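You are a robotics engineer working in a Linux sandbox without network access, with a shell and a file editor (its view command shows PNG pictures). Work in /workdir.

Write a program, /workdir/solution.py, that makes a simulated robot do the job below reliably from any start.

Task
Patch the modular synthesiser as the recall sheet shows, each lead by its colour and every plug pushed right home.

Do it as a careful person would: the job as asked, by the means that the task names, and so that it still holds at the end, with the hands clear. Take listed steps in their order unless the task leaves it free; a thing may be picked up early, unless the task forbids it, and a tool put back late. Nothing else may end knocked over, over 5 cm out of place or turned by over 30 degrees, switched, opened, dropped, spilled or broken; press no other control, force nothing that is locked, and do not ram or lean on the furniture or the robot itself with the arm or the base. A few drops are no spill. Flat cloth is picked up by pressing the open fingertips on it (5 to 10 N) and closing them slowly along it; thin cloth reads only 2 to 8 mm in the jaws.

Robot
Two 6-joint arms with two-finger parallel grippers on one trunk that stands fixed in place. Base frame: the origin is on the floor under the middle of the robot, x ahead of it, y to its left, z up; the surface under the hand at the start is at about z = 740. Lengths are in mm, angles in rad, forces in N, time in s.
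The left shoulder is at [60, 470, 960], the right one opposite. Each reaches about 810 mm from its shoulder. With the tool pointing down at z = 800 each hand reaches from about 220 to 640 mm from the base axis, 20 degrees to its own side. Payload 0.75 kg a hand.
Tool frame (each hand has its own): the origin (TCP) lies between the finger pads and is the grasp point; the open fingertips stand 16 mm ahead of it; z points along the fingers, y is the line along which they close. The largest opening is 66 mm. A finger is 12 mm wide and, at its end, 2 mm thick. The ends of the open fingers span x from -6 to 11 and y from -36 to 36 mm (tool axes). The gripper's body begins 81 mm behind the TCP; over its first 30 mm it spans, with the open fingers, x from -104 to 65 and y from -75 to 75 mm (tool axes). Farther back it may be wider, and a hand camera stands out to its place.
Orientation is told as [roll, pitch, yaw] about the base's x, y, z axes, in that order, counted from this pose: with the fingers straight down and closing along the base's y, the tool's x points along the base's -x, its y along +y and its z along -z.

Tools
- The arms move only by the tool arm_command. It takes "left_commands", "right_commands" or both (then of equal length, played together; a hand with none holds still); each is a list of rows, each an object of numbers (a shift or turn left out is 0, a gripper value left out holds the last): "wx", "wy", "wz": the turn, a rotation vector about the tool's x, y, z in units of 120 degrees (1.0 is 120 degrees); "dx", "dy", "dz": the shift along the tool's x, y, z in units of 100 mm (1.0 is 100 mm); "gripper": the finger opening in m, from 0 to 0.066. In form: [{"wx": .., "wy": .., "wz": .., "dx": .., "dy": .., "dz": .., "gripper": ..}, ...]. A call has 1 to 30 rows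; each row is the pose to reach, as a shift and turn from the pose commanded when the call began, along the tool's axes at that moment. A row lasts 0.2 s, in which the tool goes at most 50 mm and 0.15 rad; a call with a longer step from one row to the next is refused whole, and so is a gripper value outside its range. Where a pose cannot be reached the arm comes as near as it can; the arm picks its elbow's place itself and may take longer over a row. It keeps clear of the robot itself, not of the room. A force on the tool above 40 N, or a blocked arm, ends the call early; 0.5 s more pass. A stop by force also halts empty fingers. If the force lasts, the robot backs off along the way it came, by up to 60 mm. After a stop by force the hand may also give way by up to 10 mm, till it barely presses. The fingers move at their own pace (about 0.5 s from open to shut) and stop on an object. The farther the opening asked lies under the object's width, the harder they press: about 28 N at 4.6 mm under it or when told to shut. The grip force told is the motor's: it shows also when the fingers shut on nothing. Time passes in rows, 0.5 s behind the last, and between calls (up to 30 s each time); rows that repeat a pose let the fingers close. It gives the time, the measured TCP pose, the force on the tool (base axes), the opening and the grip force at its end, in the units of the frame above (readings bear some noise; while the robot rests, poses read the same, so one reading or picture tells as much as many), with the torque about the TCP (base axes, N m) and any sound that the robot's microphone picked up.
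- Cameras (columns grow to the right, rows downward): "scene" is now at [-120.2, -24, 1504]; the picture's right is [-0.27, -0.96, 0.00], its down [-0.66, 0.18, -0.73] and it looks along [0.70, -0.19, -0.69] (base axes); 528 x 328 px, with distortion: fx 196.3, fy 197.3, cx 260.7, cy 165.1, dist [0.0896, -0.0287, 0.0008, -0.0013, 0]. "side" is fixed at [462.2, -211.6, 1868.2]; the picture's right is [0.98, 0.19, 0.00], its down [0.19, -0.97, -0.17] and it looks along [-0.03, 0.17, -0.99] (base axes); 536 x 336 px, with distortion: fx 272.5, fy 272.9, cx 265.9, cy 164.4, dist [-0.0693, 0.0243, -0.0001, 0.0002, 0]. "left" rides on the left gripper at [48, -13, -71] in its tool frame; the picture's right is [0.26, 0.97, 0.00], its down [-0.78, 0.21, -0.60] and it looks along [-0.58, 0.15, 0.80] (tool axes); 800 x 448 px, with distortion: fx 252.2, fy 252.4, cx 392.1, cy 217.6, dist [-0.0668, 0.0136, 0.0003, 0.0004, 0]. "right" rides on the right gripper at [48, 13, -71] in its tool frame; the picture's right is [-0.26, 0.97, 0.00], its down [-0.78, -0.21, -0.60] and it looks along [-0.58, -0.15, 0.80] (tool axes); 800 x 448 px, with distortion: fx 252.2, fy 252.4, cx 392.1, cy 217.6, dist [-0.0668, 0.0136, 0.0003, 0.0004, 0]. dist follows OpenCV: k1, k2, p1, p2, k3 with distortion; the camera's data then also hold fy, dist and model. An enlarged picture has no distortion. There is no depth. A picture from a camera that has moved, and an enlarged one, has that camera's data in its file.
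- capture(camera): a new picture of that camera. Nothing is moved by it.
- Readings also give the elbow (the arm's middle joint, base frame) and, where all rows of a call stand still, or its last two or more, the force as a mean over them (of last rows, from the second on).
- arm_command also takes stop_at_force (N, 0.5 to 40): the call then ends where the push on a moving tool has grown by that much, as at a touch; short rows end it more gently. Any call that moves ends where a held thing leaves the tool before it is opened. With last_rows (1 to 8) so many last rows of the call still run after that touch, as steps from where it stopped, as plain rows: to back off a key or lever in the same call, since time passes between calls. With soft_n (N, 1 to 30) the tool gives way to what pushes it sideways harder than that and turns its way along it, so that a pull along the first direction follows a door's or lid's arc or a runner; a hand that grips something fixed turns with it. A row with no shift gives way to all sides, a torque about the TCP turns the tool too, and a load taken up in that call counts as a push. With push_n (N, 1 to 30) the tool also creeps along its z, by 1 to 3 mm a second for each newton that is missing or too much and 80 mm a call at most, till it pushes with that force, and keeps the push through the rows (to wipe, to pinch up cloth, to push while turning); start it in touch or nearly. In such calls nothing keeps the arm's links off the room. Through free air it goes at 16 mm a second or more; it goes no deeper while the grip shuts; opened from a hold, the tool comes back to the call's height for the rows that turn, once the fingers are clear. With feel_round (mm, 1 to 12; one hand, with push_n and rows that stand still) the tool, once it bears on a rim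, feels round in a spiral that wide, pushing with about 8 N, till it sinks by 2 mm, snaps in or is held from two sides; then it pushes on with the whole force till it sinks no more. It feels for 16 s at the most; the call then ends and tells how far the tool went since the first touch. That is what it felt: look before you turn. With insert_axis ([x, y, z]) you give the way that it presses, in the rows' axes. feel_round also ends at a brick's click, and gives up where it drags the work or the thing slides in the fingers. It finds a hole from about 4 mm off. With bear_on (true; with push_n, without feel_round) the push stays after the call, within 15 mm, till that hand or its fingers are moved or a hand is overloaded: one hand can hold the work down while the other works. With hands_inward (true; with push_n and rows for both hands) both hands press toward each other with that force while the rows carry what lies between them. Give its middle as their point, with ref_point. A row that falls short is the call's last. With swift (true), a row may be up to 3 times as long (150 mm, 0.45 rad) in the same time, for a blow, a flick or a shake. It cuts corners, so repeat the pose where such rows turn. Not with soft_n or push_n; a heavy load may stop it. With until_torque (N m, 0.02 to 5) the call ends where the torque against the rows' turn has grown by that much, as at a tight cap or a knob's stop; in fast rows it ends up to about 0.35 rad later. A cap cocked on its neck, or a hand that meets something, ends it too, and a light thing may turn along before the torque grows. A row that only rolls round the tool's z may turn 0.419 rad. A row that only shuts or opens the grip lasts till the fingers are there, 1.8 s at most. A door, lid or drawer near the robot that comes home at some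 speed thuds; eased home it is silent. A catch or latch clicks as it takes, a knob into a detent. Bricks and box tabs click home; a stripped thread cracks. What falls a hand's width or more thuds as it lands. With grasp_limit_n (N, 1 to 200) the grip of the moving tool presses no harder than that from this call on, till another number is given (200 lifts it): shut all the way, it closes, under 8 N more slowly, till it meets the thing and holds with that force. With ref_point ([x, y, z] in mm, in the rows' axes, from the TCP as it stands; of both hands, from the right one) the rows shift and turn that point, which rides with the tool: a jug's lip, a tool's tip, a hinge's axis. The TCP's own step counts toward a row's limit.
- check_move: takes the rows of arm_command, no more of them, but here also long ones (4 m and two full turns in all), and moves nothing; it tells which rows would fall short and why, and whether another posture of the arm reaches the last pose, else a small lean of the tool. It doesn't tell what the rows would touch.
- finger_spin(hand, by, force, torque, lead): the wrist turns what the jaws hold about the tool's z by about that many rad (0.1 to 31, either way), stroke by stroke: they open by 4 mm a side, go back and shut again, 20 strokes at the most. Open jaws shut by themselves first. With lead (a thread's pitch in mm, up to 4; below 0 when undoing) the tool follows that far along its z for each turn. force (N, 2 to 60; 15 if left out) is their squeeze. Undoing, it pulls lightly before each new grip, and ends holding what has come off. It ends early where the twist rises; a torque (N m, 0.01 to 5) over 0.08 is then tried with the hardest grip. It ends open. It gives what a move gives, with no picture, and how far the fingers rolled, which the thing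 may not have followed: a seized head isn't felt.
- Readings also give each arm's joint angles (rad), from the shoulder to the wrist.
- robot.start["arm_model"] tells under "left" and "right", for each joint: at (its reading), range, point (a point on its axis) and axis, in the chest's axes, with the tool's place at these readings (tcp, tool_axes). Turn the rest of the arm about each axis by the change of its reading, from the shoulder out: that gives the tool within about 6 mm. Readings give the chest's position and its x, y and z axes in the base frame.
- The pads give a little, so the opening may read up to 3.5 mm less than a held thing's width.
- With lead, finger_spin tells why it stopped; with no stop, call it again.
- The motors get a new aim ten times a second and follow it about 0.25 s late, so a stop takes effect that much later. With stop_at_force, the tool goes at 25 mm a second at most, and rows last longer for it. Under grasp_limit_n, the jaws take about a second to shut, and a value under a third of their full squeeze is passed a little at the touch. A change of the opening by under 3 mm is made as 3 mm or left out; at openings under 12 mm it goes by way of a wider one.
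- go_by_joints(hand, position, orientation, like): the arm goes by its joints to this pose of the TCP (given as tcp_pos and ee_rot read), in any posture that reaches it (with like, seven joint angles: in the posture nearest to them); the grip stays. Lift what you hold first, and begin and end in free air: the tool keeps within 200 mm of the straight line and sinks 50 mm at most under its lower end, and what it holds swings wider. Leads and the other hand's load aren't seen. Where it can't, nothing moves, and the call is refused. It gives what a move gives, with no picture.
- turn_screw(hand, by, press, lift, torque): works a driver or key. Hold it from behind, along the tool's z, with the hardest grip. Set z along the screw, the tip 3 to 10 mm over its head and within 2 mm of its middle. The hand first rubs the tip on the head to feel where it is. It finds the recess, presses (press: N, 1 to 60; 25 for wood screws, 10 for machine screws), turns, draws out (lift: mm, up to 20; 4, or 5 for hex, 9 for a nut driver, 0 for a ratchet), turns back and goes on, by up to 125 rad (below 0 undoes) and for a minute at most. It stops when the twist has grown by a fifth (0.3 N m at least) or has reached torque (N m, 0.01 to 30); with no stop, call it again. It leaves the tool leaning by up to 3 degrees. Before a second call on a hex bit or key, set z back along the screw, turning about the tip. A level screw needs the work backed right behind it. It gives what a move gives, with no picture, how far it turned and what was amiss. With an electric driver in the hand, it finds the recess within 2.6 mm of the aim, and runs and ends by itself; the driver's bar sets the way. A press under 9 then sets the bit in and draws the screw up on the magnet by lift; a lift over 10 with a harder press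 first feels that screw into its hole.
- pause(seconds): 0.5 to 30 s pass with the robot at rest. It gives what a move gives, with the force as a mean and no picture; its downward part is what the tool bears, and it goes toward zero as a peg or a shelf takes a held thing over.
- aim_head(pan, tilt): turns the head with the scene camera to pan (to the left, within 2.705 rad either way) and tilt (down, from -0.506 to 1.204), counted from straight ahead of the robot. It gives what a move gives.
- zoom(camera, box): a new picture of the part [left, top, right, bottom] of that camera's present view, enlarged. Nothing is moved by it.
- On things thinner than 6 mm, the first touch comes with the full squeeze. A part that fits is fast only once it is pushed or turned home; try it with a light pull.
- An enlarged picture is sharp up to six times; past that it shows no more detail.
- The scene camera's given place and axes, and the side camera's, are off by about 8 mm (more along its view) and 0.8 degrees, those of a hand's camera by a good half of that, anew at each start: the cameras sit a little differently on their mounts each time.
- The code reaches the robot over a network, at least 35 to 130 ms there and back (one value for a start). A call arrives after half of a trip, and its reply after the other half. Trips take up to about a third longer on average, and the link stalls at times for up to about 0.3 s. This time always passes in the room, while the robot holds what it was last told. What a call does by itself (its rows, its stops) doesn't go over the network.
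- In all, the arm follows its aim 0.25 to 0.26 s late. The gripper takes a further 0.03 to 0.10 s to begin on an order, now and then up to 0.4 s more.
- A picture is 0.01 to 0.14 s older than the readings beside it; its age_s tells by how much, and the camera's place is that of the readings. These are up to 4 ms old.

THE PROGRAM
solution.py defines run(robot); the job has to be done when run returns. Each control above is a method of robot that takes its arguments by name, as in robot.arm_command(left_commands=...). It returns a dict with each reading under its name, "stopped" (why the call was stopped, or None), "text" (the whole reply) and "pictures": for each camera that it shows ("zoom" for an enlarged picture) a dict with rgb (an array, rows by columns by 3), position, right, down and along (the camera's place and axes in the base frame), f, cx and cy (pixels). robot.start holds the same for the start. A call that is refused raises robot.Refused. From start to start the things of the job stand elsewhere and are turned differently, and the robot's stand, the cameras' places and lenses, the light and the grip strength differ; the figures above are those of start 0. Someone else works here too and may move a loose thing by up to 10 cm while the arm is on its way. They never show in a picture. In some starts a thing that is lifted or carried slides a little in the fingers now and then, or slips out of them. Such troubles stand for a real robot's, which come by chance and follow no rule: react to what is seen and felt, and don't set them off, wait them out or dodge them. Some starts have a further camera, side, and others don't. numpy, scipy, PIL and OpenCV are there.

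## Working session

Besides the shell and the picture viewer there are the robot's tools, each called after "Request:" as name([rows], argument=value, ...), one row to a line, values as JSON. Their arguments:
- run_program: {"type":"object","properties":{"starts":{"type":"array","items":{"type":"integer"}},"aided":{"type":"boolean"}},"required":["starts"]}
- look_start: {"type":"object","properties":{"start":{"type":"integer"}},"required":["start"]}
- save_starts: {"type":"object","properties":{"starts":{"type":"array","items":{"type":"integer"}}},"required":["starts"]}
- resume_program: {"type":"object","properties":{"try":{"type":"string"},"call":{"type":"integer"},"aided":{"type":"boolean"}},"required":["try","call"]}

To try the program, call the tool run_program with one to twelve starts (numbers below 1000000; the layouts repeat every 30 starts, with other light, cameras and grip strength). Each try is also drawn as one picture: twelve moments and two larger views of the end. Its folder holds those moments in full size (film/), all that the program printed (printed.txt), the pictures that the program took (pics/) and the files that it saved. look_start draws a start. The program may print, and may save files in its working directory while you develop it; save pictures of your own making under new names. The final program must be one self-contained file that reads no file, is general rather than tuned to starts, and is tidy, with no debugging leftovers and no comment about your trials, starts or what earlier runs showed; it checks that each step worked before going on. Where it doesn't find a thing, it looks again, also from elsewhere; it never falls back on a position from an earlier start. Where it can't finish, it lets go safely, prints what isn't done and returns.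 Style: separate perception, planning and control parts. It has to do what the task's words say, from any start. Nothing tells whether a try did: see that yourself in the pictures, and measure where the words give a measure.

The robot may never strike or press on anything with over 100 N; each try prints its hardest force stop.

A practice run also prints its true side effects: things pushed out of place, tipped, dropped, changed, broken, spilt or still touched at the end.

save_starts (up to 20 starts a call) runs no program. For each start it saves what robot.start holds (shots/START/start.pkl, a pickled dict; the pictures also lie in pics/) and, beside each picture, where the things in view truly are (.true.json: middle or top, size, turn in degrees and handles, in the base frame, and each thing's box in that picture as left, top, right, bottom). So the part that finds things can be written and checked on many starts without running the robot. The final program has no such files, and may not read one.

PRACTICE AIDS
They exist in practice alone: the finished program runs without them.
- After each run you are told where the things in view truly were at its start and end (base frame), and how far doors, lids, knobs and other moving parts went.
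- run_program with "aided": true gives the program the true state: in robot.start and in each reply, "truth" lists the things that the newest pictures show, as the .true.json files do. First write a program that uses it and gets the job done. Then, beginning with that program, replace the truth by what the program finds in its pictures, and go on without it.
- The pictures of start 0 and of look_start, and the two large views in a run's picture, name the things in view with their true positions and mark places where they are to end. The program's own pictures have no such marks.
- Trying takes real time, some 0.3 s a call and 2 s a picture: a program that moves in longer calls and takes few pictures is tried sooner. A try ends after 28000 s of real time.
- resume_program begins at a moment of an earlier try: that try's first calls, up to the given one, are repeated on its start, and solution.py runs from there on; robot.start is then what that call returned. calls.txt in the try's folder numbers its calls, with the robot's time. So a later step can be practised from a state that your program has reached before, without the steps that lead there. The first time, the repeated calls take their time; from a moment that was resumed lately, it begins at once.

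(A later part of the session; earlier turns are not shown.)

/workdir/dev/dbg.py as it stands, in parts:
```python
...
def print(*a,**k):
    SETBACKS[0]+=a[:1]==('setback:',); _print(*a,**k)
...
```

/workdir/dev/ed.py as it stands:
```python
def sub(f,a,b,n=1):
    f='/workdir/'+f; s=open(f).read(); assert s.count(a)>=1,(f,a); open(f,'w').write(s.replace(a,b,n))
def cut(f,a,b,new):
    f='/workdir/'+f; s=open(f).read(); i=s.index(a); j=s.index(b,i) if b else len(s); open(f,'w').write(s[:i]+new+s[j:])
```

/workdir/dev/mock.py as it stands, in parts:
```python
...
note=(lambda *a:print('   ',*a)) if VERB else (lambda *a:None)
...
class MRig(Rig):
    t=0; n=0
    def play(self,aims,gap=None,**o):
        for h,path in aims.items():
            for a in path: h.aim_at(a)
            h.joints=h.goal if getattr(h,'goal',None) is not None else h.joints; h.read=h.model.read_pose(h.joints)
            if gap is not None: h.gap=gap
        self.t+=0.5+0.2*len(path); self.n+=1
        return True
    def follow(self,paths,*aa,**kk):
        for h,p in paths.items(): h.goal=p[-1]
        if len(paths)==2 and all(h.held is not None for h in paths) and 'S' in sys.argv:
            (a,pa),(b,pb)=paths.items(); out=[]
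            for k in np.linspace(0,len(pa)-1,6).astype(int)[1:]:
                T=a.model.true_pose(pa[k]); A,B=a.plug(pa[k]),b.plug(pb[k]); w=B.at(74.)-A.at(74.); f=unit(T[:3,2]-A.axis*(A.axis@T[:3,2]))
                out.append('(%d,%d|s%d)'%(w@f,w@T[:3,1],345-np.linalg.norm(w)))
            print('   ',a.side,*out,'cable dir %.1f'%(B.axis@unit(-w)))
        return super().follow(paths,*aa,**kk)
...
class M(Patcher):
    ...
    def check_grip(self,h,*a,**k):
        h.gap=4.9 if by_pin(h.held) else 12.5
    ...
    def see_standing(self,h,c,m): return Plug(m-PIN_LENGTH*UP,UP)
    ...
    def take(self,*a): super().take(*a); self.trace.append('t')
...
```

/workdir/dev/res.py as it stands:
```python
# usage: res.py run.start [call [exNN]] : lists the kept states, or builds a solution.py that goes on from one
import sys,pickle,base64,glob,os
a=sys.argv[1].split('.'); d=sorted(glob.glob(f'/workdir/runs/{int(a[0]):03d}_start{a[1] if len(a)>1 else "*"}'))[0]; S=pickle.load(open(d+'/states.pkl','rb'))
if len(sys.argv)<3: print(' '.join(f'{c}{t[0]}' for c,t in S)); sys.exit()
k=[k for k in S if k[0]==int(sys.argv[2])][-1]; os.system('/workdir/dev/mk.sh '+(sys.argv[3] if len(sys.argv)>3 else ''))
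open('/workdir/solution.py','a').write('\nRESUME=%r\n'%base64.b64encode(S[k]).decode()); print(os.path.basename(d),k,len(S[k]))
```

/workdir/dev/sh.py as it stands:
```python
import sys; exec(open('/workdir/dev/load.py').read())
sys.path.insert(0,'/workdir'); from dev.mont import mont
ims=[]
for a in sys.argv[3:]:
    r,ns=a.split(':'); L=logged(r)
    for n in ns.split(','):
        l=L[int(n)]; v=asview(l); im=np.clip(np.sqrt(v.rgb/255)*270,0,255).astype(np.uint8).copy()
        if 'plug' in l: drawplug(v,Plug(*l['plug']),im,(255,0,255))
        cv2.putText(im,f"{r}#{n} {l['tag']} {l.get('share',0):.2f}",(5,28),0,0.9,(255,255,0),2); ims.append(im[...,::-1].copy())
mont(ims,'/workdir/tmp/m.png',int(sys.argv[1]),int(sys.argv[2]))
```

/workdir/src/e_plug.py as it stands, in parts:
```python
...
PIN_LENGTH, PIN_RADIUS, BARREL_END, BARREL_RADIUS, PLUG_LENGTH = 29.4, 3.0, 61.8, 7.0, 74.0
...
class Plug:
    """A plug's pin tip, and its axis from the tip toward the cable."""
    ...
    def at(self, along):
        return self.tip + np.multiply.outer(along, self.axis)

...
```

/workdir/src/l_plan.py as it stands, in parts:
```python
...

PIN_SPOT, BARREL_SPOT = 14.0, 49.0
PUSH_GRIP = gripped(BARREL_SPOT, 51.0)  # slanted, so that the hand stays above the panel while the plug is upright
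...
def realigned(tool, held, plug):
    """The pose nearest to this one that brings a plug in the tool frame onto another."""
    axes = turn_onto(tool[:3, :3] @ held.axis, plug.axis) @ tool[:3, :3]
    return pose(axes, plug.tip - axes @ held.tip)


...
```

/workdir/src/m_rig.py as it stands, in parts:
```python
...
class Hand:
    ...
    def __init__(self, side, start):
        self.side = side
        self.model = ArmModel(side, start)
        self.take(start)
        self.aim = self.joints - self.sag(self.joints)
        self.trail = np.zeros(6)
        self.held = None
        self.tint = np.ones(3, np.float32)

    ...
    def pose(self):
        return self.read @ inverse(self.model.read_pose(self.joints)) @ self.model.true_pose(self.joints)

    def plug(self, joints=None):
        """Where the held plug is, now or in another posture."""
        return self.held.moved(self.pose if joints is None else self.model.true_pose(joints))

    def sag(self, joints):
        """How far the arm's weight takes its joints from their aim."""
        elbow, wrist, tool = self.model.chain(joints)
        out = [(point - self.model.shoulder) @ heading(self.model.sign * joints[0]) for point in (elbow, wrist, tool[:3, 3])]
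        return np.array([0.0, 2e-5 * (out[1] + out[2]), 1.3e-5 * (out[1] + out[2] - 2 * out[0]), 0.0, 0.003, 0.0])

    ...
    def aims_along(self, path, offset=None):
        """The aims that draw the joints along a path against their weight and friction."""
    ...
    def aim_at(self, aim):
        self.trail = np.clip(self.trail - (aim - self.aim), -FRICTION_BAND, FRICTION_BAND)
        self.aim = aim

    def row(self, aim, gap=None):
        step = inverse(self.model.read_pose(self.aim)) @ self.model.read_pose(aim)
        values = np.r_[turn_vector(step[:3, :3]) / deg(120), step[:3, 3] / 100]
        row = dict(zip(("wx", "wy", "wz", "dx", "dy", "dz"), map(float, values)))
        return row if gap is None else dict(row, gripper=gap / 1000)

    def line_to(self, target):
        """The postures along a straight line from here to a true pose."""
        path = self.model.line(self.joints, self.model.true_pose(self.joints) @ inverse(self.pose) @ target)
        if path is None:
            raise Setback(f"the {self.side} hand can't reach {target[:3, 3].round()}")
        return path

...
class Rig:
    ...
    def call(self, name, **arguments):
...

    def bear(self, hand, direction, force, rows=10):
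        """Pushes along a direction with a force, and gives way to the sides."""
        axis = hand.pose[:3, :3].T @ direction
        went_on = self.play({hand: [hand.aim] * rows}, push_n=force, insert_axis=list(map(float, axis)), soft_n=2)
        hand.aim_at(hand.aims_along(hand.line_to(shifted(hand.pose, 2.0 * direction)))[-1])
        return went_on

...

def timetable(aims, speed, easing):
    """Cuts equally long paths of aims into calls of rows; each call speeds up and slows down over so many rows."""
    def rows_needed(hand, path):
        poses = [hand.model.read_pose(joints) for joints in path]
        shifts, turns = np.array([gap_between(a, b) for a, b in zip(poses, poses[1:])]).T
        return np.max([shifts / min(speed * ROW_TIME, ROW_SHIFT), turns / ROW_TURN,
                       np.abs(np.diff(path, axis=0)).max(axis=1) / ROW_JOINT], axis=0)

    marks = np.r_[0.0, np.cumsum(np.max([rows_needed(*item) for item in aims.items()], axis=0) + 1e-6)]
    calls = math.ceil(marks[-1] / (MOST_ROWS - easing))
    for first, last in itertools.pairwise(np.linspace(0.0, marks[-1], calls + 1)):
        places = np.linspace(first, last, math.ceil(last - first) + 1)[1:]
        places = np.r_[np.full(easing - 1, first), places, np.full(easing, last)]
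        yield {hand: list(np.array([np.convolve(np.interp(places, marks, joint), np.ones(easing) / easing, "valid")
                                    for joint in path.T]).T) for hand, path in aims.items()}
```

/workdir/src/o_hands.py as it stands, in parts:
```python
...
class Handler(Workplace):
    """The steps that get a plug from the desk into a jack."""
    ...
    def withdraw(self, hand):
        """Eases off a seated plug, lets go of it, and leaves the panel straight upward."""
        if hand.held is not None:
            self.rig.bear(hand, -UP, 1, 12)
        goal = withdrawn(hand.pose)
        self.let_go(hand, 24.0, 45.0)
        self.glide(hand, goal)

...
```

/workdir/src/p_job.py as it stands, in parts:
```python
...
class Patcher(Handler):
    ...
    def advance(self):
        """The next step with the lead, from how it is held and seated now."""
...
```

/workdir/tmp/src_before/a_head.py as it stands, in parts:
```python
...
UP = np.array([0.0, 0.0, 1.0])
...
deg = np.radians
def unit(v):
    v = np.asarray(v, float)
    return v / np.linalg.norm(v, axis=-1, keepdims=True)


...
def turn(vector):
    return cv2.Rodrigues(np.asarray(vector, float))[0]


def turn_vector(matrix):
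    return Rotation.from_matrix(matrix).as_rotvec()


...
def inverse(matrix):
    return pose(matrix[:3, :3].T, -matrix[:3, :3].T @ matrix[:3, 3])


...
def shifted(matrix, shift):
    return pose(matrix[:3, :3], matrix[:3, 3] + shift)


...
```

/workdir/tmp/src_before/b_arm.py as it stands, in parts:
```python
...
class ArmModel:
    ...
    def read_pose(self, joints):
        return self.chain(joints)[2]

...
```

View /workdir/tmp/m.png

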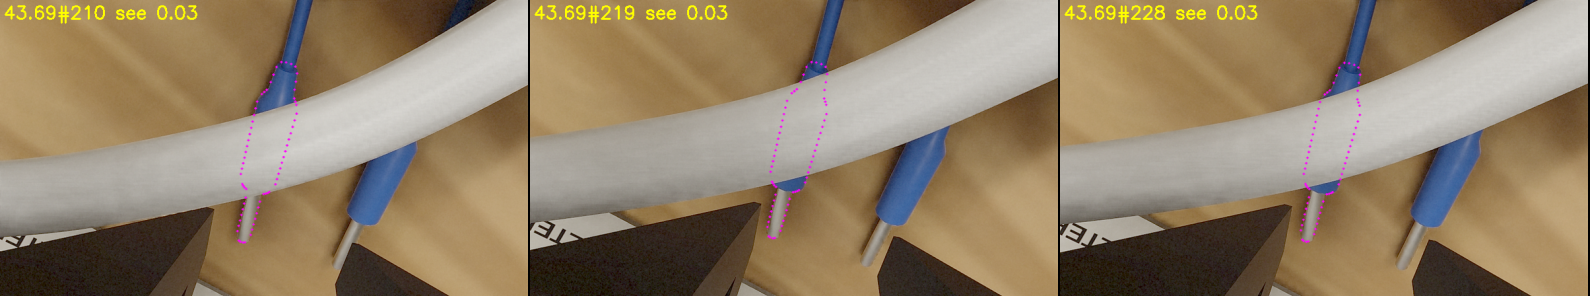

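```bash
cd /workdir; cp -r src tmp/src_c5; cat dev/ed.py dev/mk.sh; python3 - <<'E'
from dev.ed import *
sub('m_rig','''    def row(self, aim, gap=None):
        step = inverse(self.model.read_pose(self.aim)) @ self.model.read_pose(aim)
        values = np.r_[turn_vector(step[:3, :3]) / deg(120), step[:3, 3] / 100]
        row = dict(zip(("wx", "wy", "wz", "dx", "dy", "dz"), map(float, values)))
        return row if gap is None else dict(row, gripper=gap / 1000)
''','''    def forget_aim(self):
        """Takes it that the joints rest where their weight alone leaves them."""
        self.aim, self.trail = self.joints - self.sag(self.joints), np.zeros(6)

    def step_to(self, aim):
        return inverse(self.model.read_pose(self.aim)) @ self.model.read_pose(aim)
''')
sub('m_rig','''        self.take(start)
        self.aim = self.joints - self.sag(self.joints)
        self.trail = np.zeros(6)
''','''        self.take(start)
        self.forget_aim()
''')
cut('m_rig','    def play(self','    def follow(self','''    def command(self, steps, gap=None, **options):
        """Runs each hand's list of steps (poses in its tool frame) as one call; tells whether they ran to their end."""
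        rows = {f"{hand.side}_commands": [command_row(step, gap) for step in path] for hand, path in steps.items()}
        reply = self.call("arm_command", **rows, **options)
        return not reply["stopped"] and "out of reach" not in reply["text"]

    def play(self, aims, gap=None):
        """Runs each hand's list of aims as one call."""
        went_on = self.command({hand: [hand.step_to(aim) for aim in path] for hand, path in aims.items()}, gap)
        for hand, path in aims.items():
            for aim in path:
                hand.aim_at(aim)
            if not went_on:
                hand.forget_aim()
        return went_on

    def grip(self, hand, gap, rows=2):
        self.play({hand: [hand.aim] * rows}, gap)

    def bear(self, hand, direction, force, rows=10, axes=None):
        """Pushes along a direction with a force and gives way to the sides; may turn the tool back to some axes meanwhile."""
        now = hand.pose[:3, :3]
        twist = np.zeros(3) if axes is None else turn_vector(now.T @ axes)
        went_on = self.command({hand: [pose(turn(twist * min((row + 1) / 4, 1.0))) for row in range(rows)]},
                               push_n=force, insert_axis=list(map(float, now.T @ direction)), soft_n=2)
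        hand.forget_aim()
        hand.aim_at(hand.aims_along(hand.line_to(shifted(hand.pose, 2.0 * direction)))[-1])
        return went_on

''')
sub('m_rig','''def timetable(''','''def command_row(step, gap):
    values = np.r_[turn_vector(step[:3, :3]) / deg(120), step[:3, 3] / 100]
    row = dict(zip(("wx", "wy", "wz", "dx", "dy", "dz"), map(float, values)))
    return row if gap is None else dict(row, gripper=gap / 1000)


def timetable(''')
E
grep -n "\.row(\|play(\|\.grip(" src/*.py dev/mock.py | cut -c1-140
cat > dev/ex22.py <<'E'

class Done(Exception): pass
def press(self, hand, mouth):
    snaps, axes = self.rig.sounds["snap"], hand.pose[:3,:3].copy()
    axes = realigned(hand.pose, hand.held, Plug(mouth, UP))[:3,:3]
    for force in (8, 14, 19, 24, 29, 30):
        went_on = self.rig.bear(hand, -UP, force, 10, axes)
        note(f"push {force} {hand.plug().at(PIN_LENGTH)[2] - mouth[2]:.1f}", hand.force, self.rig.sounds["snap"] > snaps, np.degrees(turn_vector(axes.T@hand.pose[:3,:3])), hand.plug().at(PIN_LENGTH)[:2]-mouth[:2], self.rig.reply[hand.side+'_moment'])
        if self.rig.sounds["snap"] > snaps: break
    self.see_standing(hand,self.lead,mouth); self.check_grip(hand,with_pin=False)
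    self.withdraw(hand)
    raise Done
Handler.press=press
def job(w,tag):
    w.advance()
def snapshot(*a): pass
E
python3 dev/res.py 43.72; python3 dev/res.py 43.72 472 ex22
```

```text
def sub(f,a,b,n=1):
    f='/workdir/'+f; s=open(f).read(); assert s.count(a)>=1,(f,a); open(f,'w').write(s.replace(a,b,n))
def cut(f,a,b,new):
    f='/workdir/'+f; s=open(f).read(); i=s.index(a); j=s.index(b,i) if b else len(s); open(f,'w').write(s[:i]+new+s[j:])
#!/bin/bash
cd /workdir; cat src/*.py dev/dbg.py ${1:+dev/$1.py} > solution.py; python3 -m py_compile solution.py && wc -l solution.py
src/m_rig.py:130:    def play(self, aims, gap=None, **options):
src/m_rig.py:132:        rows = {f"{hand.side}_commands": [hand.row(aim, gap) for aim in path] for hand, path in aims.items()}
src/m_rig.py:143:        self.play({hand: [hand.aim] * rows}, gap, **options)
src/m_rig.py:148:        went_on = self.play({hand: [hand.aim] * rows}, push_n=force, insert_axis=list(map(float, axis)), soft_n=2)
src/m_rig.py:158:        return all(self.play(call, gap) for call in timetable(aims, speed, easing))
src/m_rig.py:163:        return all(self.play(call) for call in timetable({hand: aims}, speed, 2))
src/o_hands.py:86:        self.rig.grip(hand, 0.0)
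src/o_hands.py:255:        self.rig.grip(hand, opening, rows=1)
dev/mock.py:10:    def play(self,aims,gap=None,**o):
43c 52a 87a 111a 125a 140a 154a 168a 187a 220c 224a 239a 254a 270a 296a 314a 377a 402c 406a 423a 437a 456a 472a 507a 523a 544a 561a 573a 600a 618a 641c 645a 660a 690a 707a 725a 743a 761a 779a
2440 solution.py
043_start72 (472, 'advance') 196274Traceback (most recent call last):
  File "<stdin>", line 2, in <module>
  File "/workdir/dev/ed.py", line 2, in sub
    f='/workdir/'+f; s=open(f).read(); assert s.count(a)>=1,(f,a); open(f,'w').write(s.replace(a,b,n))
                       ~~~~^^^
FileNotFoundError: [Errno 2] No such file or directory: '/workdir/m_rig'
```

```bash
cd /workdir; cat > dev/ed.py <<'E'
def _f(f): return '/workdir/'+(f if f.endswith('.py') else f'src/{f}.py')
def sub(f,a,b,n=1):
    f=_f(f); s=open(f).read(); assert s.count(a)>=1,(f,a); open(f,'w').write(s.replace(a,b,n))
def cut(f,a,b,new):
    f=_f(f); s=open(f).read(); i=s.index(a); j=s.index(b,i) if b else len(s); open(f,'w').write(s[:i]+new+s[j:])
E
python3 - <<'E'
from dev.ed import *
sub('m_rig','''    def row(self, aim, gap=None):
        step = inverse(self.model.read_pose(self.aim)) @ self.model.read_pose(aim)
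        values = np.r_[turn_vector(step[:3, :3]) / deg(120), step[:3, 3] / 100]
        row = dict(zip(("wx", "wy", "wz", "dx", "dy", "dz"), map(float, values)))
        return row if gap is None else dict(row, gripper=gap / 1000)
''','''    def forget_aim(self):
        """Takes it that the joints rest where their weight alone leaves them."""
        self.aim, self.trail = self.joints - self.sag(self.joints), np.zeros(6)

    def step_to(self, aim):
        return inverse(self.model.read_pose(self.aim)) @ self.model.read_pose(aim)
''')
sub('m_rig','''        self.take(start)
        self.aim = self.joints - self.sag(self.joints)
        self.trail = np.zeros(6)
''','''        self.take(start)
        self.forget_aim()
''')
cut('m_rig','    def play(self','    def follow(self','''    def command(self, steps, gap=None, **options):
        """Runs each hand's list of steps (poses in its tool frame) as one call; tells whether they ran to their end."""
        rows = {f"{hand.side}_commands": [command_row(step, gap) for step in path] for hand, path in steps.items()}
        reply = self.call("arm_command", **rows, **options)
        return not reply["stopped"] and "out of reach" not in reply["text"]

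    def play(self, aims, gap=None):
        """Runs each hand's list of aims as one call."""
        went_on = self.command({hand: [hand.step_to(aim) for aim in path] for hand, path in aims.items()}, gap)
        for hand, path in aims.items():
            for aim in path:
                hand.aim_at(aim)
            if not went_on:
                hand.forget_aim()
        return went_on

    def grip(self, hand, gap, rows=2):
        self.play({hand: [hand.aim] * rows}, gap)

    def bear(self, hand, direction, force, rows=10, axes=None):
        """Pushes along a direction with a force and gives way to the sides; may turn the tool back to some axes meanwhile."""
        now = hand.pose[:3, :3]
        twist = np.zeros(3) if axes is None else turn_vector(now.T @ axes)
        went_on = self.command({hand: [pose(turn(twist * min((row + 1) / 4, 1.0))) for row in range(rows)]},
                               push_n=force, insert_axis=list(map(float, now.T @ direction)), soft_n=2)
        hand.forget_aim()
        hand.aim_at(hand.aims_along(hand.line_to(shifted(hand.pose, 2.0 * direction)))[-1])
        return went_on

''')
sub('m_rig','''def timetable(''','''def command_row(step, gap):
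    values = np.r_[turn_vector(step[:3, :3]) / deg(120), step[:3, 3] / 100]
    row = dict(zip(("wx", "wy", "wz", "dx", "dy", "dz"), map(float, values)))
    return row if gap is None else dict(row, gripper=gap / 1000)


def timetable(''')
E
python3 dev/res.py 43.72 472 ex22
```

```text
2453 solution.py
043_start72 (472, 'advance') 196274
```

Request:
resume_program(try="043_start72", call=472)

```text
start 72: the program ran to its end; ended at 791 s after 23 calls; force stops 0; side effects: none; picture: runs/044_start72/film.png
truly, at the start (base frame, mm): yellow patch lead middle [468.0, 372.0, 743.0]; yellow patch plug middle [592.0, 402.0, 747.0], turned 94.0 degrees; yellow patch plug middle [595.0, 357.0, 747.0], turned 94.0 degrees; white patch lead middle [416.0, -291.0, 743.0]; white patch plug middle [540.0, -260.0, 747.0], turned 94.0 degrees; white patch plug middle [543.0, -305.0, 747.0], turned 94.0 degrees; blue patch lead middle [433.0, 293.0, 743.0]; blue patch plug middle [559.0, 316.0, 747.0], turned 90.0 degrees; blue patch plug middle [559.0, 271.0, 747.0], turned 90.0 degrees; green patch lead middle [498.0, -108.0, 743.0]; green patch plug middle [626.0, -116.0, 747.0], turned 76.0 degrees; green patch plug middle [615.0, -160.0, 747.0], turned 76.0 degrees; red patch lead middle [328.0, 550.0, 743.0]; red patch plug middle [441.0, 491.0, 747.0], turned 52.0 degrees; red patch plug middle [414.0, 455.0, 747.0], turned 52.0 degrees; purple patch lead middle [539.0, -200.0, 743.0]
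truly, at the end (base frame, mm): yellow patch lead middle [495.0, 55.0, 847.0]; yellow patch plug middle [481.0, 81.0, 808.0], turned -173.0 degrees; yellow patch plug middle [488.0, 136.0, 808.0], turned 97.0 degrees; white patch lead middle [493.0, 36.0, 851.0]; white patch plug middle [446.0, 142.0, 808.0], turned -94.0 degrees; white patch plug middle [466.0, -30.0, 811.0], turned 85.0 degrees; blue patch lead middle [433.0, 293.0, 743.0]; blue patch plug middle [559.0, 316.0, 747.0], turned 90.0 degrees; blue patch plug middle [559.0, 271.0, 747.0], turned 90.0 degrees; green patch lead middle [456.0, -63.0, 835.0]; green patch plug middle [416.0, -80.0, 808.0], turned 178.0 degrees; green patch plug middle [473.0, 25.0, 808.0], turned -29.0 degrees; red patch lead middle [328.0, 550.0, 743.0]; red patch plug middle [441.0, 491.0, 747.0], turned 52.0 degrees; red patch plug middle [414.0, 455.0, 747.0], turned 52.0 degrees; purple patch lead middle [512.0, -232.0, 743.0]
() ['run:2431', 'job:2452', 'advance:2220', 'insert:2008', 'press:2449']
                                                                                                                                                                                                                                                                                                                                                                                                                                                                                                                                                                                                                                                                                                                                                                                                                                                                                                                                                                                                                                                                                                                                                                                                                                                                                                                                                                                     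                                                                                                                                                                                                                                                                                                                                                                                                                                                                                                                                                                                                                                                                                                                                                                                                                                                                                                                                                                                                                                                                                                           
seated 5 t 790.9 real 102
```

```bash
cd /workdir; ls runs | tail -3; grep -v "chose at" runs/044_start72/printed.txt | cut -c1-170 | head -40
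```

```text
043_start69
043_start72
044_start72
plan white [('left', 6)]
>insert white left 6 t=753 c=472
  azimuth -24 [ 1.   0.8  1.4 -1.1  0.5  1.6]
  grip#0 left 0.3 0.75
  holds at 47.5 slant 51.2 [-0.1  5.4] 12.2
  jack 0.68 [-2.   0.5  0.6]
  grip#3 left 0.3 0.69
  holds at 47.3 slant 51.2 [-0.1  5.4] 12.2
  probe [ 0.2  1.2 -1.3] [ 0.3 -1.1  1. ]
  probe [-1.   0.5 -5.1] [-2.4  4.2  3.3]
  push 8 19.3 [-1.9  3.7  6.5] False [ 0.  -0.4 -0. ] [-0.1 -0.2] [0.12, 0.04, 0.03]
  push 14 18.5 [-2.5  3.8 12.8] False [-0.1 -1.3  0.1] [ 0.6 -0.7] [0.24, 0.1, 0.01]
  push 19 8.0 [-0.5  2.5 15.3] False [ 0.1 -0.7  0.3] [-3.1  1.5] [0.04, -0.01, -0.05]
  push 24 0.6 [-2.5  5.2 21.4] False [-0.1 -1.7 -0.5] [-1.9  0.8] [0.17, -0.08, 0.14]
  push 29 -0.1 [-1.8  5.5 28.6] False [ 0.  -2.1 -0.3] [-1.6  0.6] [0.21, -0.09, 0.15]
  push 30 -0.6 [ 3.   1.3 29. ] False [-0.1 -1.7 -0.1] [-2.3  1.3] [0.07, -0.01, 0.02]
  standing white 0.72 [0.3 0.2 2.7] [0.8 0.9]
  grip#5 left 0.3 0.42
  grip#5 left 4.0 0.53
  grip#5 left 10.0 0.62
  holds at 43.1 slant 44.7 [-0.1  7.1] 12.2
FAILED 790.9 Done() ['run:2431', 'job:2452', 'advance:2220', 'insert:2008', 'press:2449']
                                                                                                                                                                          
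seated 5 t 790.9 real 102
```

```bash
cd /workdir; python3 dev/sh.py 3 530 44.72:2,4,5 43.72:152,154,155 43.69:135,137,138
```

```text
(no output)
```

View /workdir/tmp/m.png

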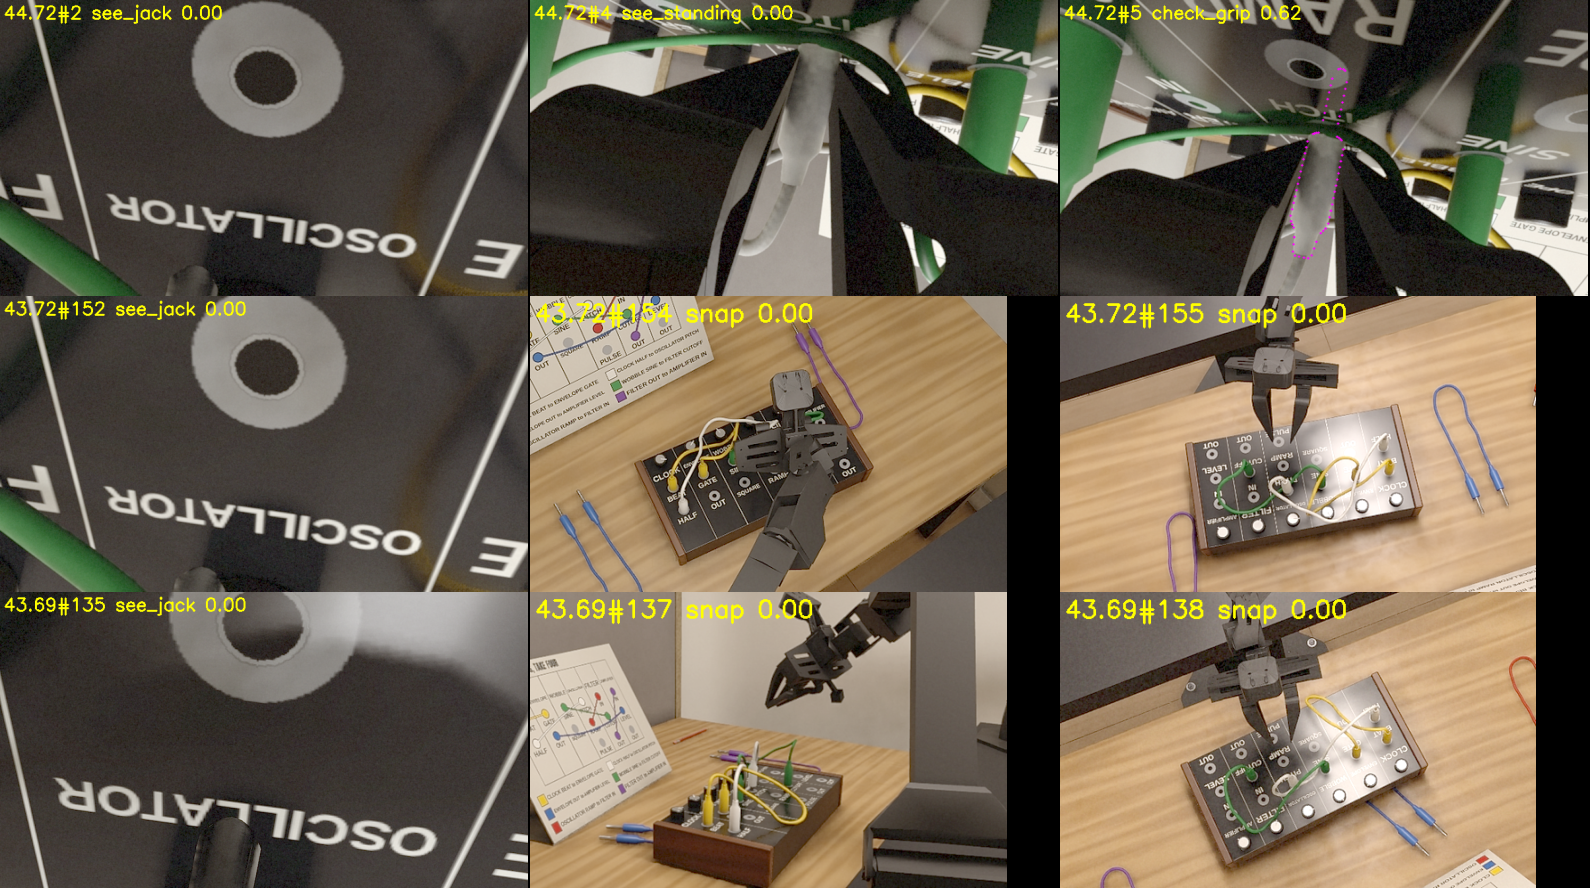

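```bash
cd /workdir; python3 - <<'E'
from dev.ed import *
cut('m_rig','    def bear(self','        hand.forget_aim()\n        hand.aim_at(hand.aims_along(hand.line_to(shifted','''    def bear(self, hand, direction, force, rows=10):
        """Pushes along a direction with a force, and gives way to the sides."""
        axis = hand.pose[:3, :3].T @ direction
        went_on = self.command({hand: [pose()] * rows}, push_n=force, insert_axis=list(map(float, axis)), soft_n=2)
''')
sub('l_plan','PIN_SPOT, BARREL_SPOT = 14.0, 49.0','PIN_SPOT, BARREL_SPOT = 14.0, 51.0')
E
sed -n 1,150p src/d_panel.py
```

```text
# --------------------------------------------------------------------------------------------------
# Perception: the synthesiser's panel
# --------------------------------------------------------------------------------------------------
# The panel frame lies on the panel between the middle jacks: x to the back, y to the left, z up.

TABLE_Z, PANEL_Z = 740.0, 800.0
COLUMN_PITCH, ROW_PITCH = 56.0, 43.0
RING_INNER, RING_OUTER = 3.68, 9.04
MODULES = {"CLOCK": ("BEAT", "HALF"), "ENVELOPE": ("GATE", "OUT"), "WOBBLE": ("SINE", "SQUARE"),
           "OSCILLATOR": ("PITCH", "RAMP", "PULSE"), "FILTER": ("IN", "CUTOFF", "OUT"),
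           "AMPLIFIER": ("IN", "LEVEL", "OUT")}
JACK_NAMES = [f"{module} {jack}" for module, jacks in MODULES.items() for jack in jacks]
JACK_CELLS = np.array([(row, column) for column, jacks in enumerate(MODULES.values()) for row in range(len(jacks))])
JACKS = np.c_[(1 - JACK_CELLS[:, 0]) * ROW_PITCH, (2.5 - JACK_CELLS[:, 1]) * COLUMN_PITCH, np.zeros(len(JACK_CELLS))]

# The end of an open finger as its hand's camera sees it, in the tool frame.
FINGER_TIP = np.array([0.0, 33.0, 16.0])
FINGER_OUTLINE = np.array([(10.4, 58.0, -14.0), (8.4, 33.2, 16.0), (-1.3, 32.8, 15.0), (-5.4, 32.8, -14.0)])


def find_rings(view, frame, half_x, half_y, step, least):
    """Jack rings on the x-y plane of a frame, as rows of x, y and likeness."""
    xs, ys = np.arange(-half_x, half_x, step), np.arange(-half_y, half_y, step)
    flat = view.flatten(view.rgb.mean(axis=2), frame, xs, ys)
    half = int(12.0 / step)
    radius = np.hypot(*np.mgrid[-half:half + 1, -half:half + 1]) * step
    ring = np.clip((radius - RING_INNER) / step + 0.5, 0, 1) * np.clip((RING_OUTER - radius) / step + 0.5, 0, 1)
    match = cv2.matchTemplate(flat, ring.astype(np.float32), cv2.TM_CCOEFF_NORMED)
    variance = cv2.blur(flat * flat, ring.shape) - cv2.blur(flat, ring.shape) ** 2
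    hole, rim, ground = (cv2.filter2D(flat, -1, (part / part.sum()).astype(np.float32))
                         for part in (radius < 2.3, np.abs(radius - 6.3) < 1.5, np.abs(radius - 11.5) < 1.0))
    match[((variance < 16.0) | (rim - hole < 0.3 * (rim - ground)))[half:-half, half:-half]] = 0.0
    peaks = (match == ndimage.maximum_filter(match, 2 * half)) & (match > least)
    i, j = np.nonzero(peaks[1:-1, 1:-1])
    i, j = i + 1, j + 1
    x = xs[i + half] + step * peak_offset(match[i - 1, j], match[i, j], match[i + 1, j])
    y = ys[j + half] + step * peak_offset(match[i, j - 1], match[i, j], match[i, j + 1])
    return np.c_[x, y, match[i, j]]


def grow_lattice(points, first, second):
    """Row and column numbers of the points that lie on the lattice through two neighbours in a row."""
    across = points[second] - points[first]
    down = np.array([across[1], -across[0]]) * ROW_PITCH / COLUMN_PITCH
    cells = (points - points[first]) @ np.linalg.inv(np.array([down, across]))
    members = np.zeros(len(points), bool)
    for span in (1, 2, 3, 5, 5):
        whole = np.round(cells)
        members = (distance(cells, whole) < 0.22) & (np.abs(whole) <= [2, span]).all(axis=1)
        if members.sum() >= 6 and (np.unique(whole[members, 0], return_counts=True)[1] >= 2).sum() >= 2:
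            mapping = cv2.findHomography(points[members], whole[members])[0]
            if mapping is not None:
                cells = cv2.perspectiveTransform(points[None], mapping)[0]
    members &= distance(cells, np.round(cells)) < 0.1
    return np.flatnonzero(members), np.round(cells[members]).astype(int)


def name_rings(points):
    """Pairs of ring and jack numbers, if the rings fit the panel's layout in one way only."""
    best = (0, 0, [])
    for first, second in itertools.permutations(range(len(points)), 2):
        across = points[second] - points[first]
        if not (0.7 * COLUMN_PITCH < -across[1] < 1.3 * COLUMN_PITCH and abs(across[0]) < 0.55 * -across[1]):
            continue
        rings, cells = grow_lattice(points, first, second)
        fits = [np.argwhere(((cells + shift)[:, None] == JACK_CELLS[None]).all(axis=2))
                for shift in itertools.product(range(3), range(5))]
        fits.sort(key=len, reverse=True)
        if len(fits[0]) > best[0]:
            best = (len(fits[0]), len(fits[1]), [(rings[ring], jack) for ring, jack in fits[0]])
    return np.array(best[2]) if best[0] >= 9 and best[0] > best[1] else None


def fit_camera(view, points, pixels, camera):
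    def errors(six):
        return (view.project(points, camera @ nudge(six)) - pixels).ravel()
    fit = least_squares(errors, np.zeros(6), loss="soft_l1", f_scale=0.3, x_scale=[0.01] * 3 + [2.0] * 3)
    return camera @ nudge(fit.x), np.sqrt(np.mean(fit.fun ** 2))


@dataclass
class PanelSighting:
    view: View
    jacks: np.ndarray
    pixels: np.ndarray
    camera_on_panel: np.ndarray

    def ring_colours(self):
        angles = np.linspace(0, 2 * np.pi, 12, endpoint=False)
        spots = JACKS[self.jacks][:, None] + 6.3 * np.c_[np.cos(angles), np.sin(angles), 0 * angles]
        return sample(self.view.rgb, self.view.project(spots.reshape(-1, 3), self.camera_on_panel))


def grey_tint(sightings):
    """The colour cast of a camera, from the jacks' grey rings."""
    colours = np.vstack([sighting.ring_colours() for sighting in sightings]) + 4.0
    return np.median(colours / colours[:, 1:2], axis=0).astype(np.float32)


def sight_panel(view):
    """Where the camera stands over the panel, from the jack rings; None if too few of them show."""
    frame = pose(place=[450.0, 0.0, PANEL_Z])
    rings = find_rings(view, frame, 280.0, 380.0, 1.0, 0.52)
    rings = rings[np.argsort(-rings[:, 2])[:30]]
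    pairs = name_rings(rings[:, :2])
    if pairs is None:
        return None
    jacks, found = pairs[:, 1], apply(frame, rings[pairs[:, 0]] * [1, 1, 0])
    frame = pose(place=found.mean(axis=0) - JACKS[jacks].mean(axis=0))
    camera, _ = fit_camera(view, JACKS[jacks], view.project(found), inverse(frame) @ view.camera)
    for _ in range(2):
        frame = view.camera @ inverse(camera)
        rings = find_rings(view, frame, 65.0, 162.0, 0.5, 0.7) * [1, 1, 0]
        near, jacks = np.nonzero(distance(rings[:, None], JACKS[None]) < 3.0)
        if len(jacks) < 8:
            return None
        pixels = view.project(apply(frame, rings[near]))
        camera, error = fit_camera(view, JACKS[jacks], pixels, camera)
    return PanelSighting(view, jacks, pixels, camera) if error < 0.002 * view.focal[0] else None


def find_fingertips(views, mount):
    """The open fingers' tips in the tool frame, and their pixels: they stay dark in all of a hand's views."""
    image = np.percentile([np.log(view.rgb.mean(axis=2) + 8.0) for view in views], 80, axis=0).astype(np.float32)
    found = []
    for mirror in ([1, -1, 1], [1, 1, 1]):
        tip, wedge = views[0].project(FINGER_TIP * mirror, mount), np.ones((164, 164), np.float32)
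        corners = views[0].project(FINGER_OUTLINE * mirror, mount) - tip
        cv2.fillConvexPoly(wedge, np.round((corners * 4 + 81.5) * 16).astype(np.int32), 0.0, shift=4)
        match = cv2.matchTemplate(cv2.getRectSubPix(image, (141, 141), tuple(map(float, tip))),
                                  cv2.resize(wedge, (41, 41), interpolation=cv2.INTER_AREA), cv2.TM_CCOEFF_NORMED)
        i, j = np.add(np.unravel_index(np.argmax(match[1:-1, 1:-1]), (99, 99)), 1)
        if match[i, j] > 0.75:
            found.append((FINGER_TIP * mirror,
                          tip - 50 + [j + peak_offset(*match[i, j - 1:j + 2]), i + peak_offset(*match[i - 1:i + 2, j])]))
    return found


def calibrate(arms, sightings):
    """Fits both arms' errors and the panel's place to the sightings; returns the panel frame and the misfits."""
    count = len(ArmModel.ERROR_SPREAD)
    tips = [(arm, sightings[side][0].view, *found) for side, arm in arms.items()
            for found in find_fingertips([sighting.view for sighting in sightings[side]], arm.mount)]
    seen = [(arms[side], sighting) for side in arms for sighting in sightings[side]]
    guess = np.mean([(s.view.camera @ inverse(s.camera_on_panel))[:2, 3] for _, s in seen], axis=0)

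    def unpack(values):
        for number, arm in enumerate(arms.values()):
            arm.set_errors(values[3 + number * count:][:count] * ArmModel.ERROR_SPREAD)
        return pose(turn_z(values[2] / 100), [guess[0] + values[0], guess[1] + values[1], PANEL_Z])
```

```bash
cd /workdir; cat > dev/takes.py <<'E'
exec(open("dev/load.py").read())
import os
for d in sorted(sum([glob.glob(f'runs/{a}*') for a in sys.argv[1:]],[])):
    if not os.path.exists(d+'/log.pkl'): continue
    L=pickle.load(open(d+'/log.pkl','rb'))
    for n,l in enumerate(L):
        if l['tag']=='see_still' and L[n+1]['tag']=='see':
            k=n+1
            while L[k+1]['tag']=='see': k+=1
            a,b=L[k-1],L[k]
            if 'plug' not in b or b['up']!='close_in' or a['up']!='close_in': continue
            pa,pb=Plug(*a['plug']),Plug(*b['plug']); T=b['tool']; f=unit(T[:3,2]*[1,1,0]); d3=pb.at(45.)-pa.at(45.)
            h=[x for x in L[:n] if x['tag']=='check_grip' and 'plug' in x][-1]; ph=Plug(*h['plug']); e=ph.at(74.)-pa.at(74.)
            print(d[5:],k,b['colour'][:3],b['side'][0],f'push {d3@f:5.1f} side {np.cross(f,d3)[2]:5.1f} lean {np.degrees(pa.axis@f):5.1f} toolpitch {np.degrees(np.arcsin(-T[2,2])):.0f} heldaxis {ph.axis@f:5.2f} {ph.axis[2]:5.2f} top ahead {e@f:5.0f}')
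E
python3 dev/takes.py 034 043 | awk '{print}' | cut -c1-120
```

```text
034_start41 28 gre l push  -0.3 side  -0.4 lean   0.2 toolpitch 39 heldaxis  0.02 -0.98 top ahead     6
034_start41 65 whi r push  -1.0 side   0.0 lean  -2.7 toolpitch 36 heldaxis  0.26 -0.71 top ahead    11
034_start41 106 red r push   4.3 side   0.0 lean  -1.4 toolpitch 38 heldaxis  0.00 -1.00 top ahead    -5
034_start41 118 red r push   7.1 side  -0.1 lean  -0.2 toolpitch 39 heldaxis  0.01 -1.00 top ahead    -4
034_start41 158 yel l push  -0.1 side  -0.2 lean   0.5 toolpitch 40 heldaxis -0.05 -0.73 top ahead     5
034_start41 198 blu r push   8.2 side   0.3 lean  -2.8 toolpitch 37 heldaxis  0.26 -0.71 top ahead   -21
034_start41 211 blu r push   8.3 side   1.7 lean  -2.6 toolpitch 36 heldaxis  0.25 -0.71 top ahead   -19
034_start41 245 pur r push  -0.0 side  -0.1 lean  -2.6 toolpitch 36 heldaxis -0.03 -0.71 top ahead    -1
034_start42 74 yel l push   0.0 side   0.1 lean  -2.2 toolpitch 37 heldaxis -0.29 -0.93 top ahead    11
034_start42 339 whi l push   1.5 side  -0.3 lean   2.8 toolpitch 42 heldaxis -0.34 -0.93 top ahead    28
034_start42 416 red r push   9.8 side  -3.0 lean   0.0 toolpitch 39 heldaxis  0.00 -1.00 top ahead    -3
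034_start42 426 red r push   6.9 side   1.4 lean  -0.2 toolpitch 39 heldaxis  0.00 -1.00 top ahead    -4
034_start42 489 red l push  -1.2 side  -0.8 lean  -1.4 toolpitch 38 heldaxis  0.00 -1.00 top ahead    -2
034_start42 563 pur l push  -0.2 side   0.2 lean   2.2 toolpitch 41 heldaxis -0.45 -0.71 top ahead    32
034_start42 668 blu l push  -0.6 side   0.0 lean  -0.5 toolpitch 39 heldaxis -0.09 -0.73 top ahead     7
034_start43 28 gre l push   1.5 side  -0.0 lean   0.8 toolpitch 40 heldaxis  0.01 -1.00 top ahead    -7
034_start43 91 red r push  -0.1 side   0.1 lean  -0.2 toolpitch 39 heldaxis  0.02 -1.00 top ahead    -2
034_start43 146 pur l push   0.1 side  -0.0 lean  11.3 toolpitch 51 heldaxis -0.03 -0.70 top ahead    -1
034_start43 347 blu r push  -0.0 side  -0.1 lean   2.2 toolpitch 41 heldaxis  0.21 -0.70 top ahead    -6
034_start43 385 yel l push  -0.4 side  -0.3 lean  -1.9 toolpitch 38 heldaxis  0.36 -0.72 top ahead   -19
034_start44 35 yel l push   0.5 side   0.1 lean -10.3 toolpitch 31 heldaxis -0.30 -0.93 top ahead    21
034_start44 69 gre l push   0.6 side  -0.2 lean   3.0 toolpitch 42 heldaxis  0.02 -1.00 top ahead     9
034_start44 100 whi l push   1.3 side  -0.3 lean   3.0 toolpitch 42 heldaxis  0.02 -1.00 top ahead    11
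034_start44 131 red r push   0.3 side   1.3 lean   3.2 toolpitch 42 heldaxis  0.07 -0.93 top ahead     2
034_start44 173 blu l push   0.1 side  -0.1 lean  -2.3 toolpitch 37 heldaxis  0.36 -0.72 top ahead   -19
034_start44 213 pur l push   0.0 side   0.1 lean  -0.8 toolpitch 38 heldaxis  0.19 -0.72 top ahead   -13
034_start45 28 gre l push   0.8 side  -0.5 lean   3.1 toolpitch 42 heldaxis -0.01 -1.00 top ahead    10
034_start45 73 yel l push  -0.3 side  -0.2 lean  -2.1 toolpitch 37 heldaxis -0.00 -1.00 top ahead    -0
034_start45 107 whi l push   2.1 side  -0.0 lean   1.4 toolpitch 40 heldaxis  0.02 -1.00 top ahead    13
034_start45 138 red r push   1.0 side  -0.1 lean   0.9 toolpitch 40 heldaxis -0.00 -1.00 top ahead     2
034_start45 309 pur r push   0.3 side   0.3 lean  -3.0 toolpitch 36 heldaxis  0.22 -0.71 top ahead   -16
034_start45 340 blu l push  -0.0 side  -0.2 lean  -1.2 toolpitch 38 heldaxis  0.37 -0.71 top ahead   -19
034_start46 35 yel r push  -0.3 side  -0.2 lean   3.0 toolpitch 42 heldaxis  0.00 -1.00 top ahead    10
034_start46 69 gre l push   0.2 side  -0.1 lean   3.4 toolpitch 43 heldaxis  0.02 -1.00 top ahead     8
034_start46 103 whi l push   0.9 side  -0.1 lean   3.1 toolpitch 42 heldaxis -0.31 -0.93 top ahead    27
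034_start46 134 red r push  -0.5 side  -0.4 lean   3.4 toolpitch 42 heldaxis -0.00 -1.00 top ahead    10
034_start46 174 pur r push   0.0 side  -0.2 lean  -2.8 toolpitch 36 heldaxis -0.01 -1.00 top ahead    -1
034_start46 205 blu r push  -0.9 side   0.0 lean   3.3 toolpitch 42 heldaxis  0.01 -1.00 top ahead    10
043_start58 41 gre l push   9.1 side   1.2 lean  -3.1 toolpitch 36 heldaxis -0.68 -0.71 top ahead    28
043_start58 53 gre l push   8.4 side   1.9 lean  -3.4 toolpitch 36 heldaxis -0.68 -0.71 top ahead    27
043_start58 62 gre l push   9.6 side   2.4 lean  -3.0 toolpitch 36 heldaxis -0.68 -0.70 top ahead    29
043_start58 71 gre l push   8.9 side   2.0 lean  -3.1 toolpitch 36 heldaxis -0.69 -0.70 top ahead    27
043_start58 80 gre l push  12.4 side   2.7 lean  -2.9 toolpitch 36 heldaxis -0.68 -0.71 top ahead    28
043_start58 92 gre l push   7.9 side   1.8 lean  -2.7 toolpitch 36 heldaxis -0.69 -0.70 top ahead    29
043_start58 113 gre l push   0.7 side  -0.1 lean -23.6 toolpitch 15 heldaxis -0.29 -0.93 top ahead    26
043_start68 41 gre l push  15.1 side   3.7 lean  -2.0 toolpitch 37 heldaxis -0.68 -0.71 top ahead    28
043_start68 53 gre l push  10.7 side   1.0 lean  -0.3 toolpitch 39 heldaxis -0.67 -0.71 top ahead    26
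043_start68 62 gre l push   4.4 side   0.4 lean  -2.0 toolpitch 37 heldaxis -0.67 -0.71 top ahead    29
043_start68 74 gre l push   8.1 side  -0.1 lean  -1.8 toolpitch 37 heldaxis -0.66 -0.71 top ahead    29
043_start68 83 gre l push  10.2 side   0.4 lean  -2.0 toolpitch 37 heldaxis -0.67 -0.71 top ahead    28
043_start68 92 gre l push   6.4 side   0.7 lean  -1.9 toolpitch 37 heldaxis -0.67 -0.70 top ahead    29
043_start68 125 gre l push  15.2 side  -7.4 lean  21.9 toolpitch 67 heldaxis -0.51 -0.70 top ahead    21
043_start68 135 gre l push   3.6 side   0.9 lean  22.6 toolpitch 65 heldaxis -0.53 -0.71 top ahead    13
043_start68 148 gre l push  12.0 side  -6.1 lean  21.5 toolpitch 67 heldaxis -0.42 -0.70 top ahead    16
043_start68 176 yel r push   2.2 side  -0.2 lean   0.6 toolpitch 40 heldaxis  0.00 -1.00 top ahead     9
043_start68 225 whi r push   1.0 side   0.0 lean   1.2 toolpitch 40 heldaxis -0.53 -0.71 top ahead    36
043_start68 259 red r push   8.8 side  -2.9 lean  -2.4 toolpitch 37 heldaxis  0.02 -1.00 top ahead    -8
043_start69 34 yel l push  -0.5 side  -0.4 lean  -2.2 toolpitch 37 heldaxis  0.28 -0.74 top ahead   -31
043_start69 74 gre l push   1.1 side  -0.0 lean   1.1 toolpitch 40 heldaxis -0.01 -1.00 top ahead     7
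043_start69 120 whi l push   1.5 side   1.0 lean   0.1 toolpitch 39 heldaxis -0.04 -1.00 top ahead     8
043_start69 164 whi r push  -0.3 side   0.1 lean   4.9 toolpitch 44 heldaxis -0.58 -0.71 top ahead   -11
043_start69 189 red r push   6.0 side  -0.2 lean  -2.7 toolpitch 36 heldaxis -0.00 -1.00 top ahead    -5
043_start69 270 pur l push  -0.5 side  -0.1 lean  -1.6 toolpitch 37 heldaxis -0.37 -0.71 top ahead    15
043_start69 315 blu r push   3.4 side   5.6 lean   4.7 toolpitch 44 heldaxis  0.06 -0.70 top ahead   -10
043_start72 56 gre l push   0.3 side   0.1 lean -12.9 toolpitch 31 heldaxis -0.65 -0.70 top ahead    41
043_start72 99 yel l push  -0.3 side   0.1 lean   3.6 toolpitch 43 heldaxis -0.37 -0.93 top ahead    23
043_start72 137 whi l push   1.6 side   0.2 lean  -1.0 toolpitch 38 heldaxis -0.16 -0.93 top ahead    14
043_start72 180 whi l push   0.7 side  -0.1 lean   3.9 toolpitch 43 heldaxis  0.20 -0.93 top ahead   -41
043_start72 214 red r push   1.7 side   0.4 lean  -3.0 toolpitch 36 heldaxis -0.02 -1.00 top ahead    -5
043_start72 223 red r push   9.9 side  -1.7 lean  -3.1 toolpitch 36 heldaxis  0.01 -1.00 top ahead    -8
```

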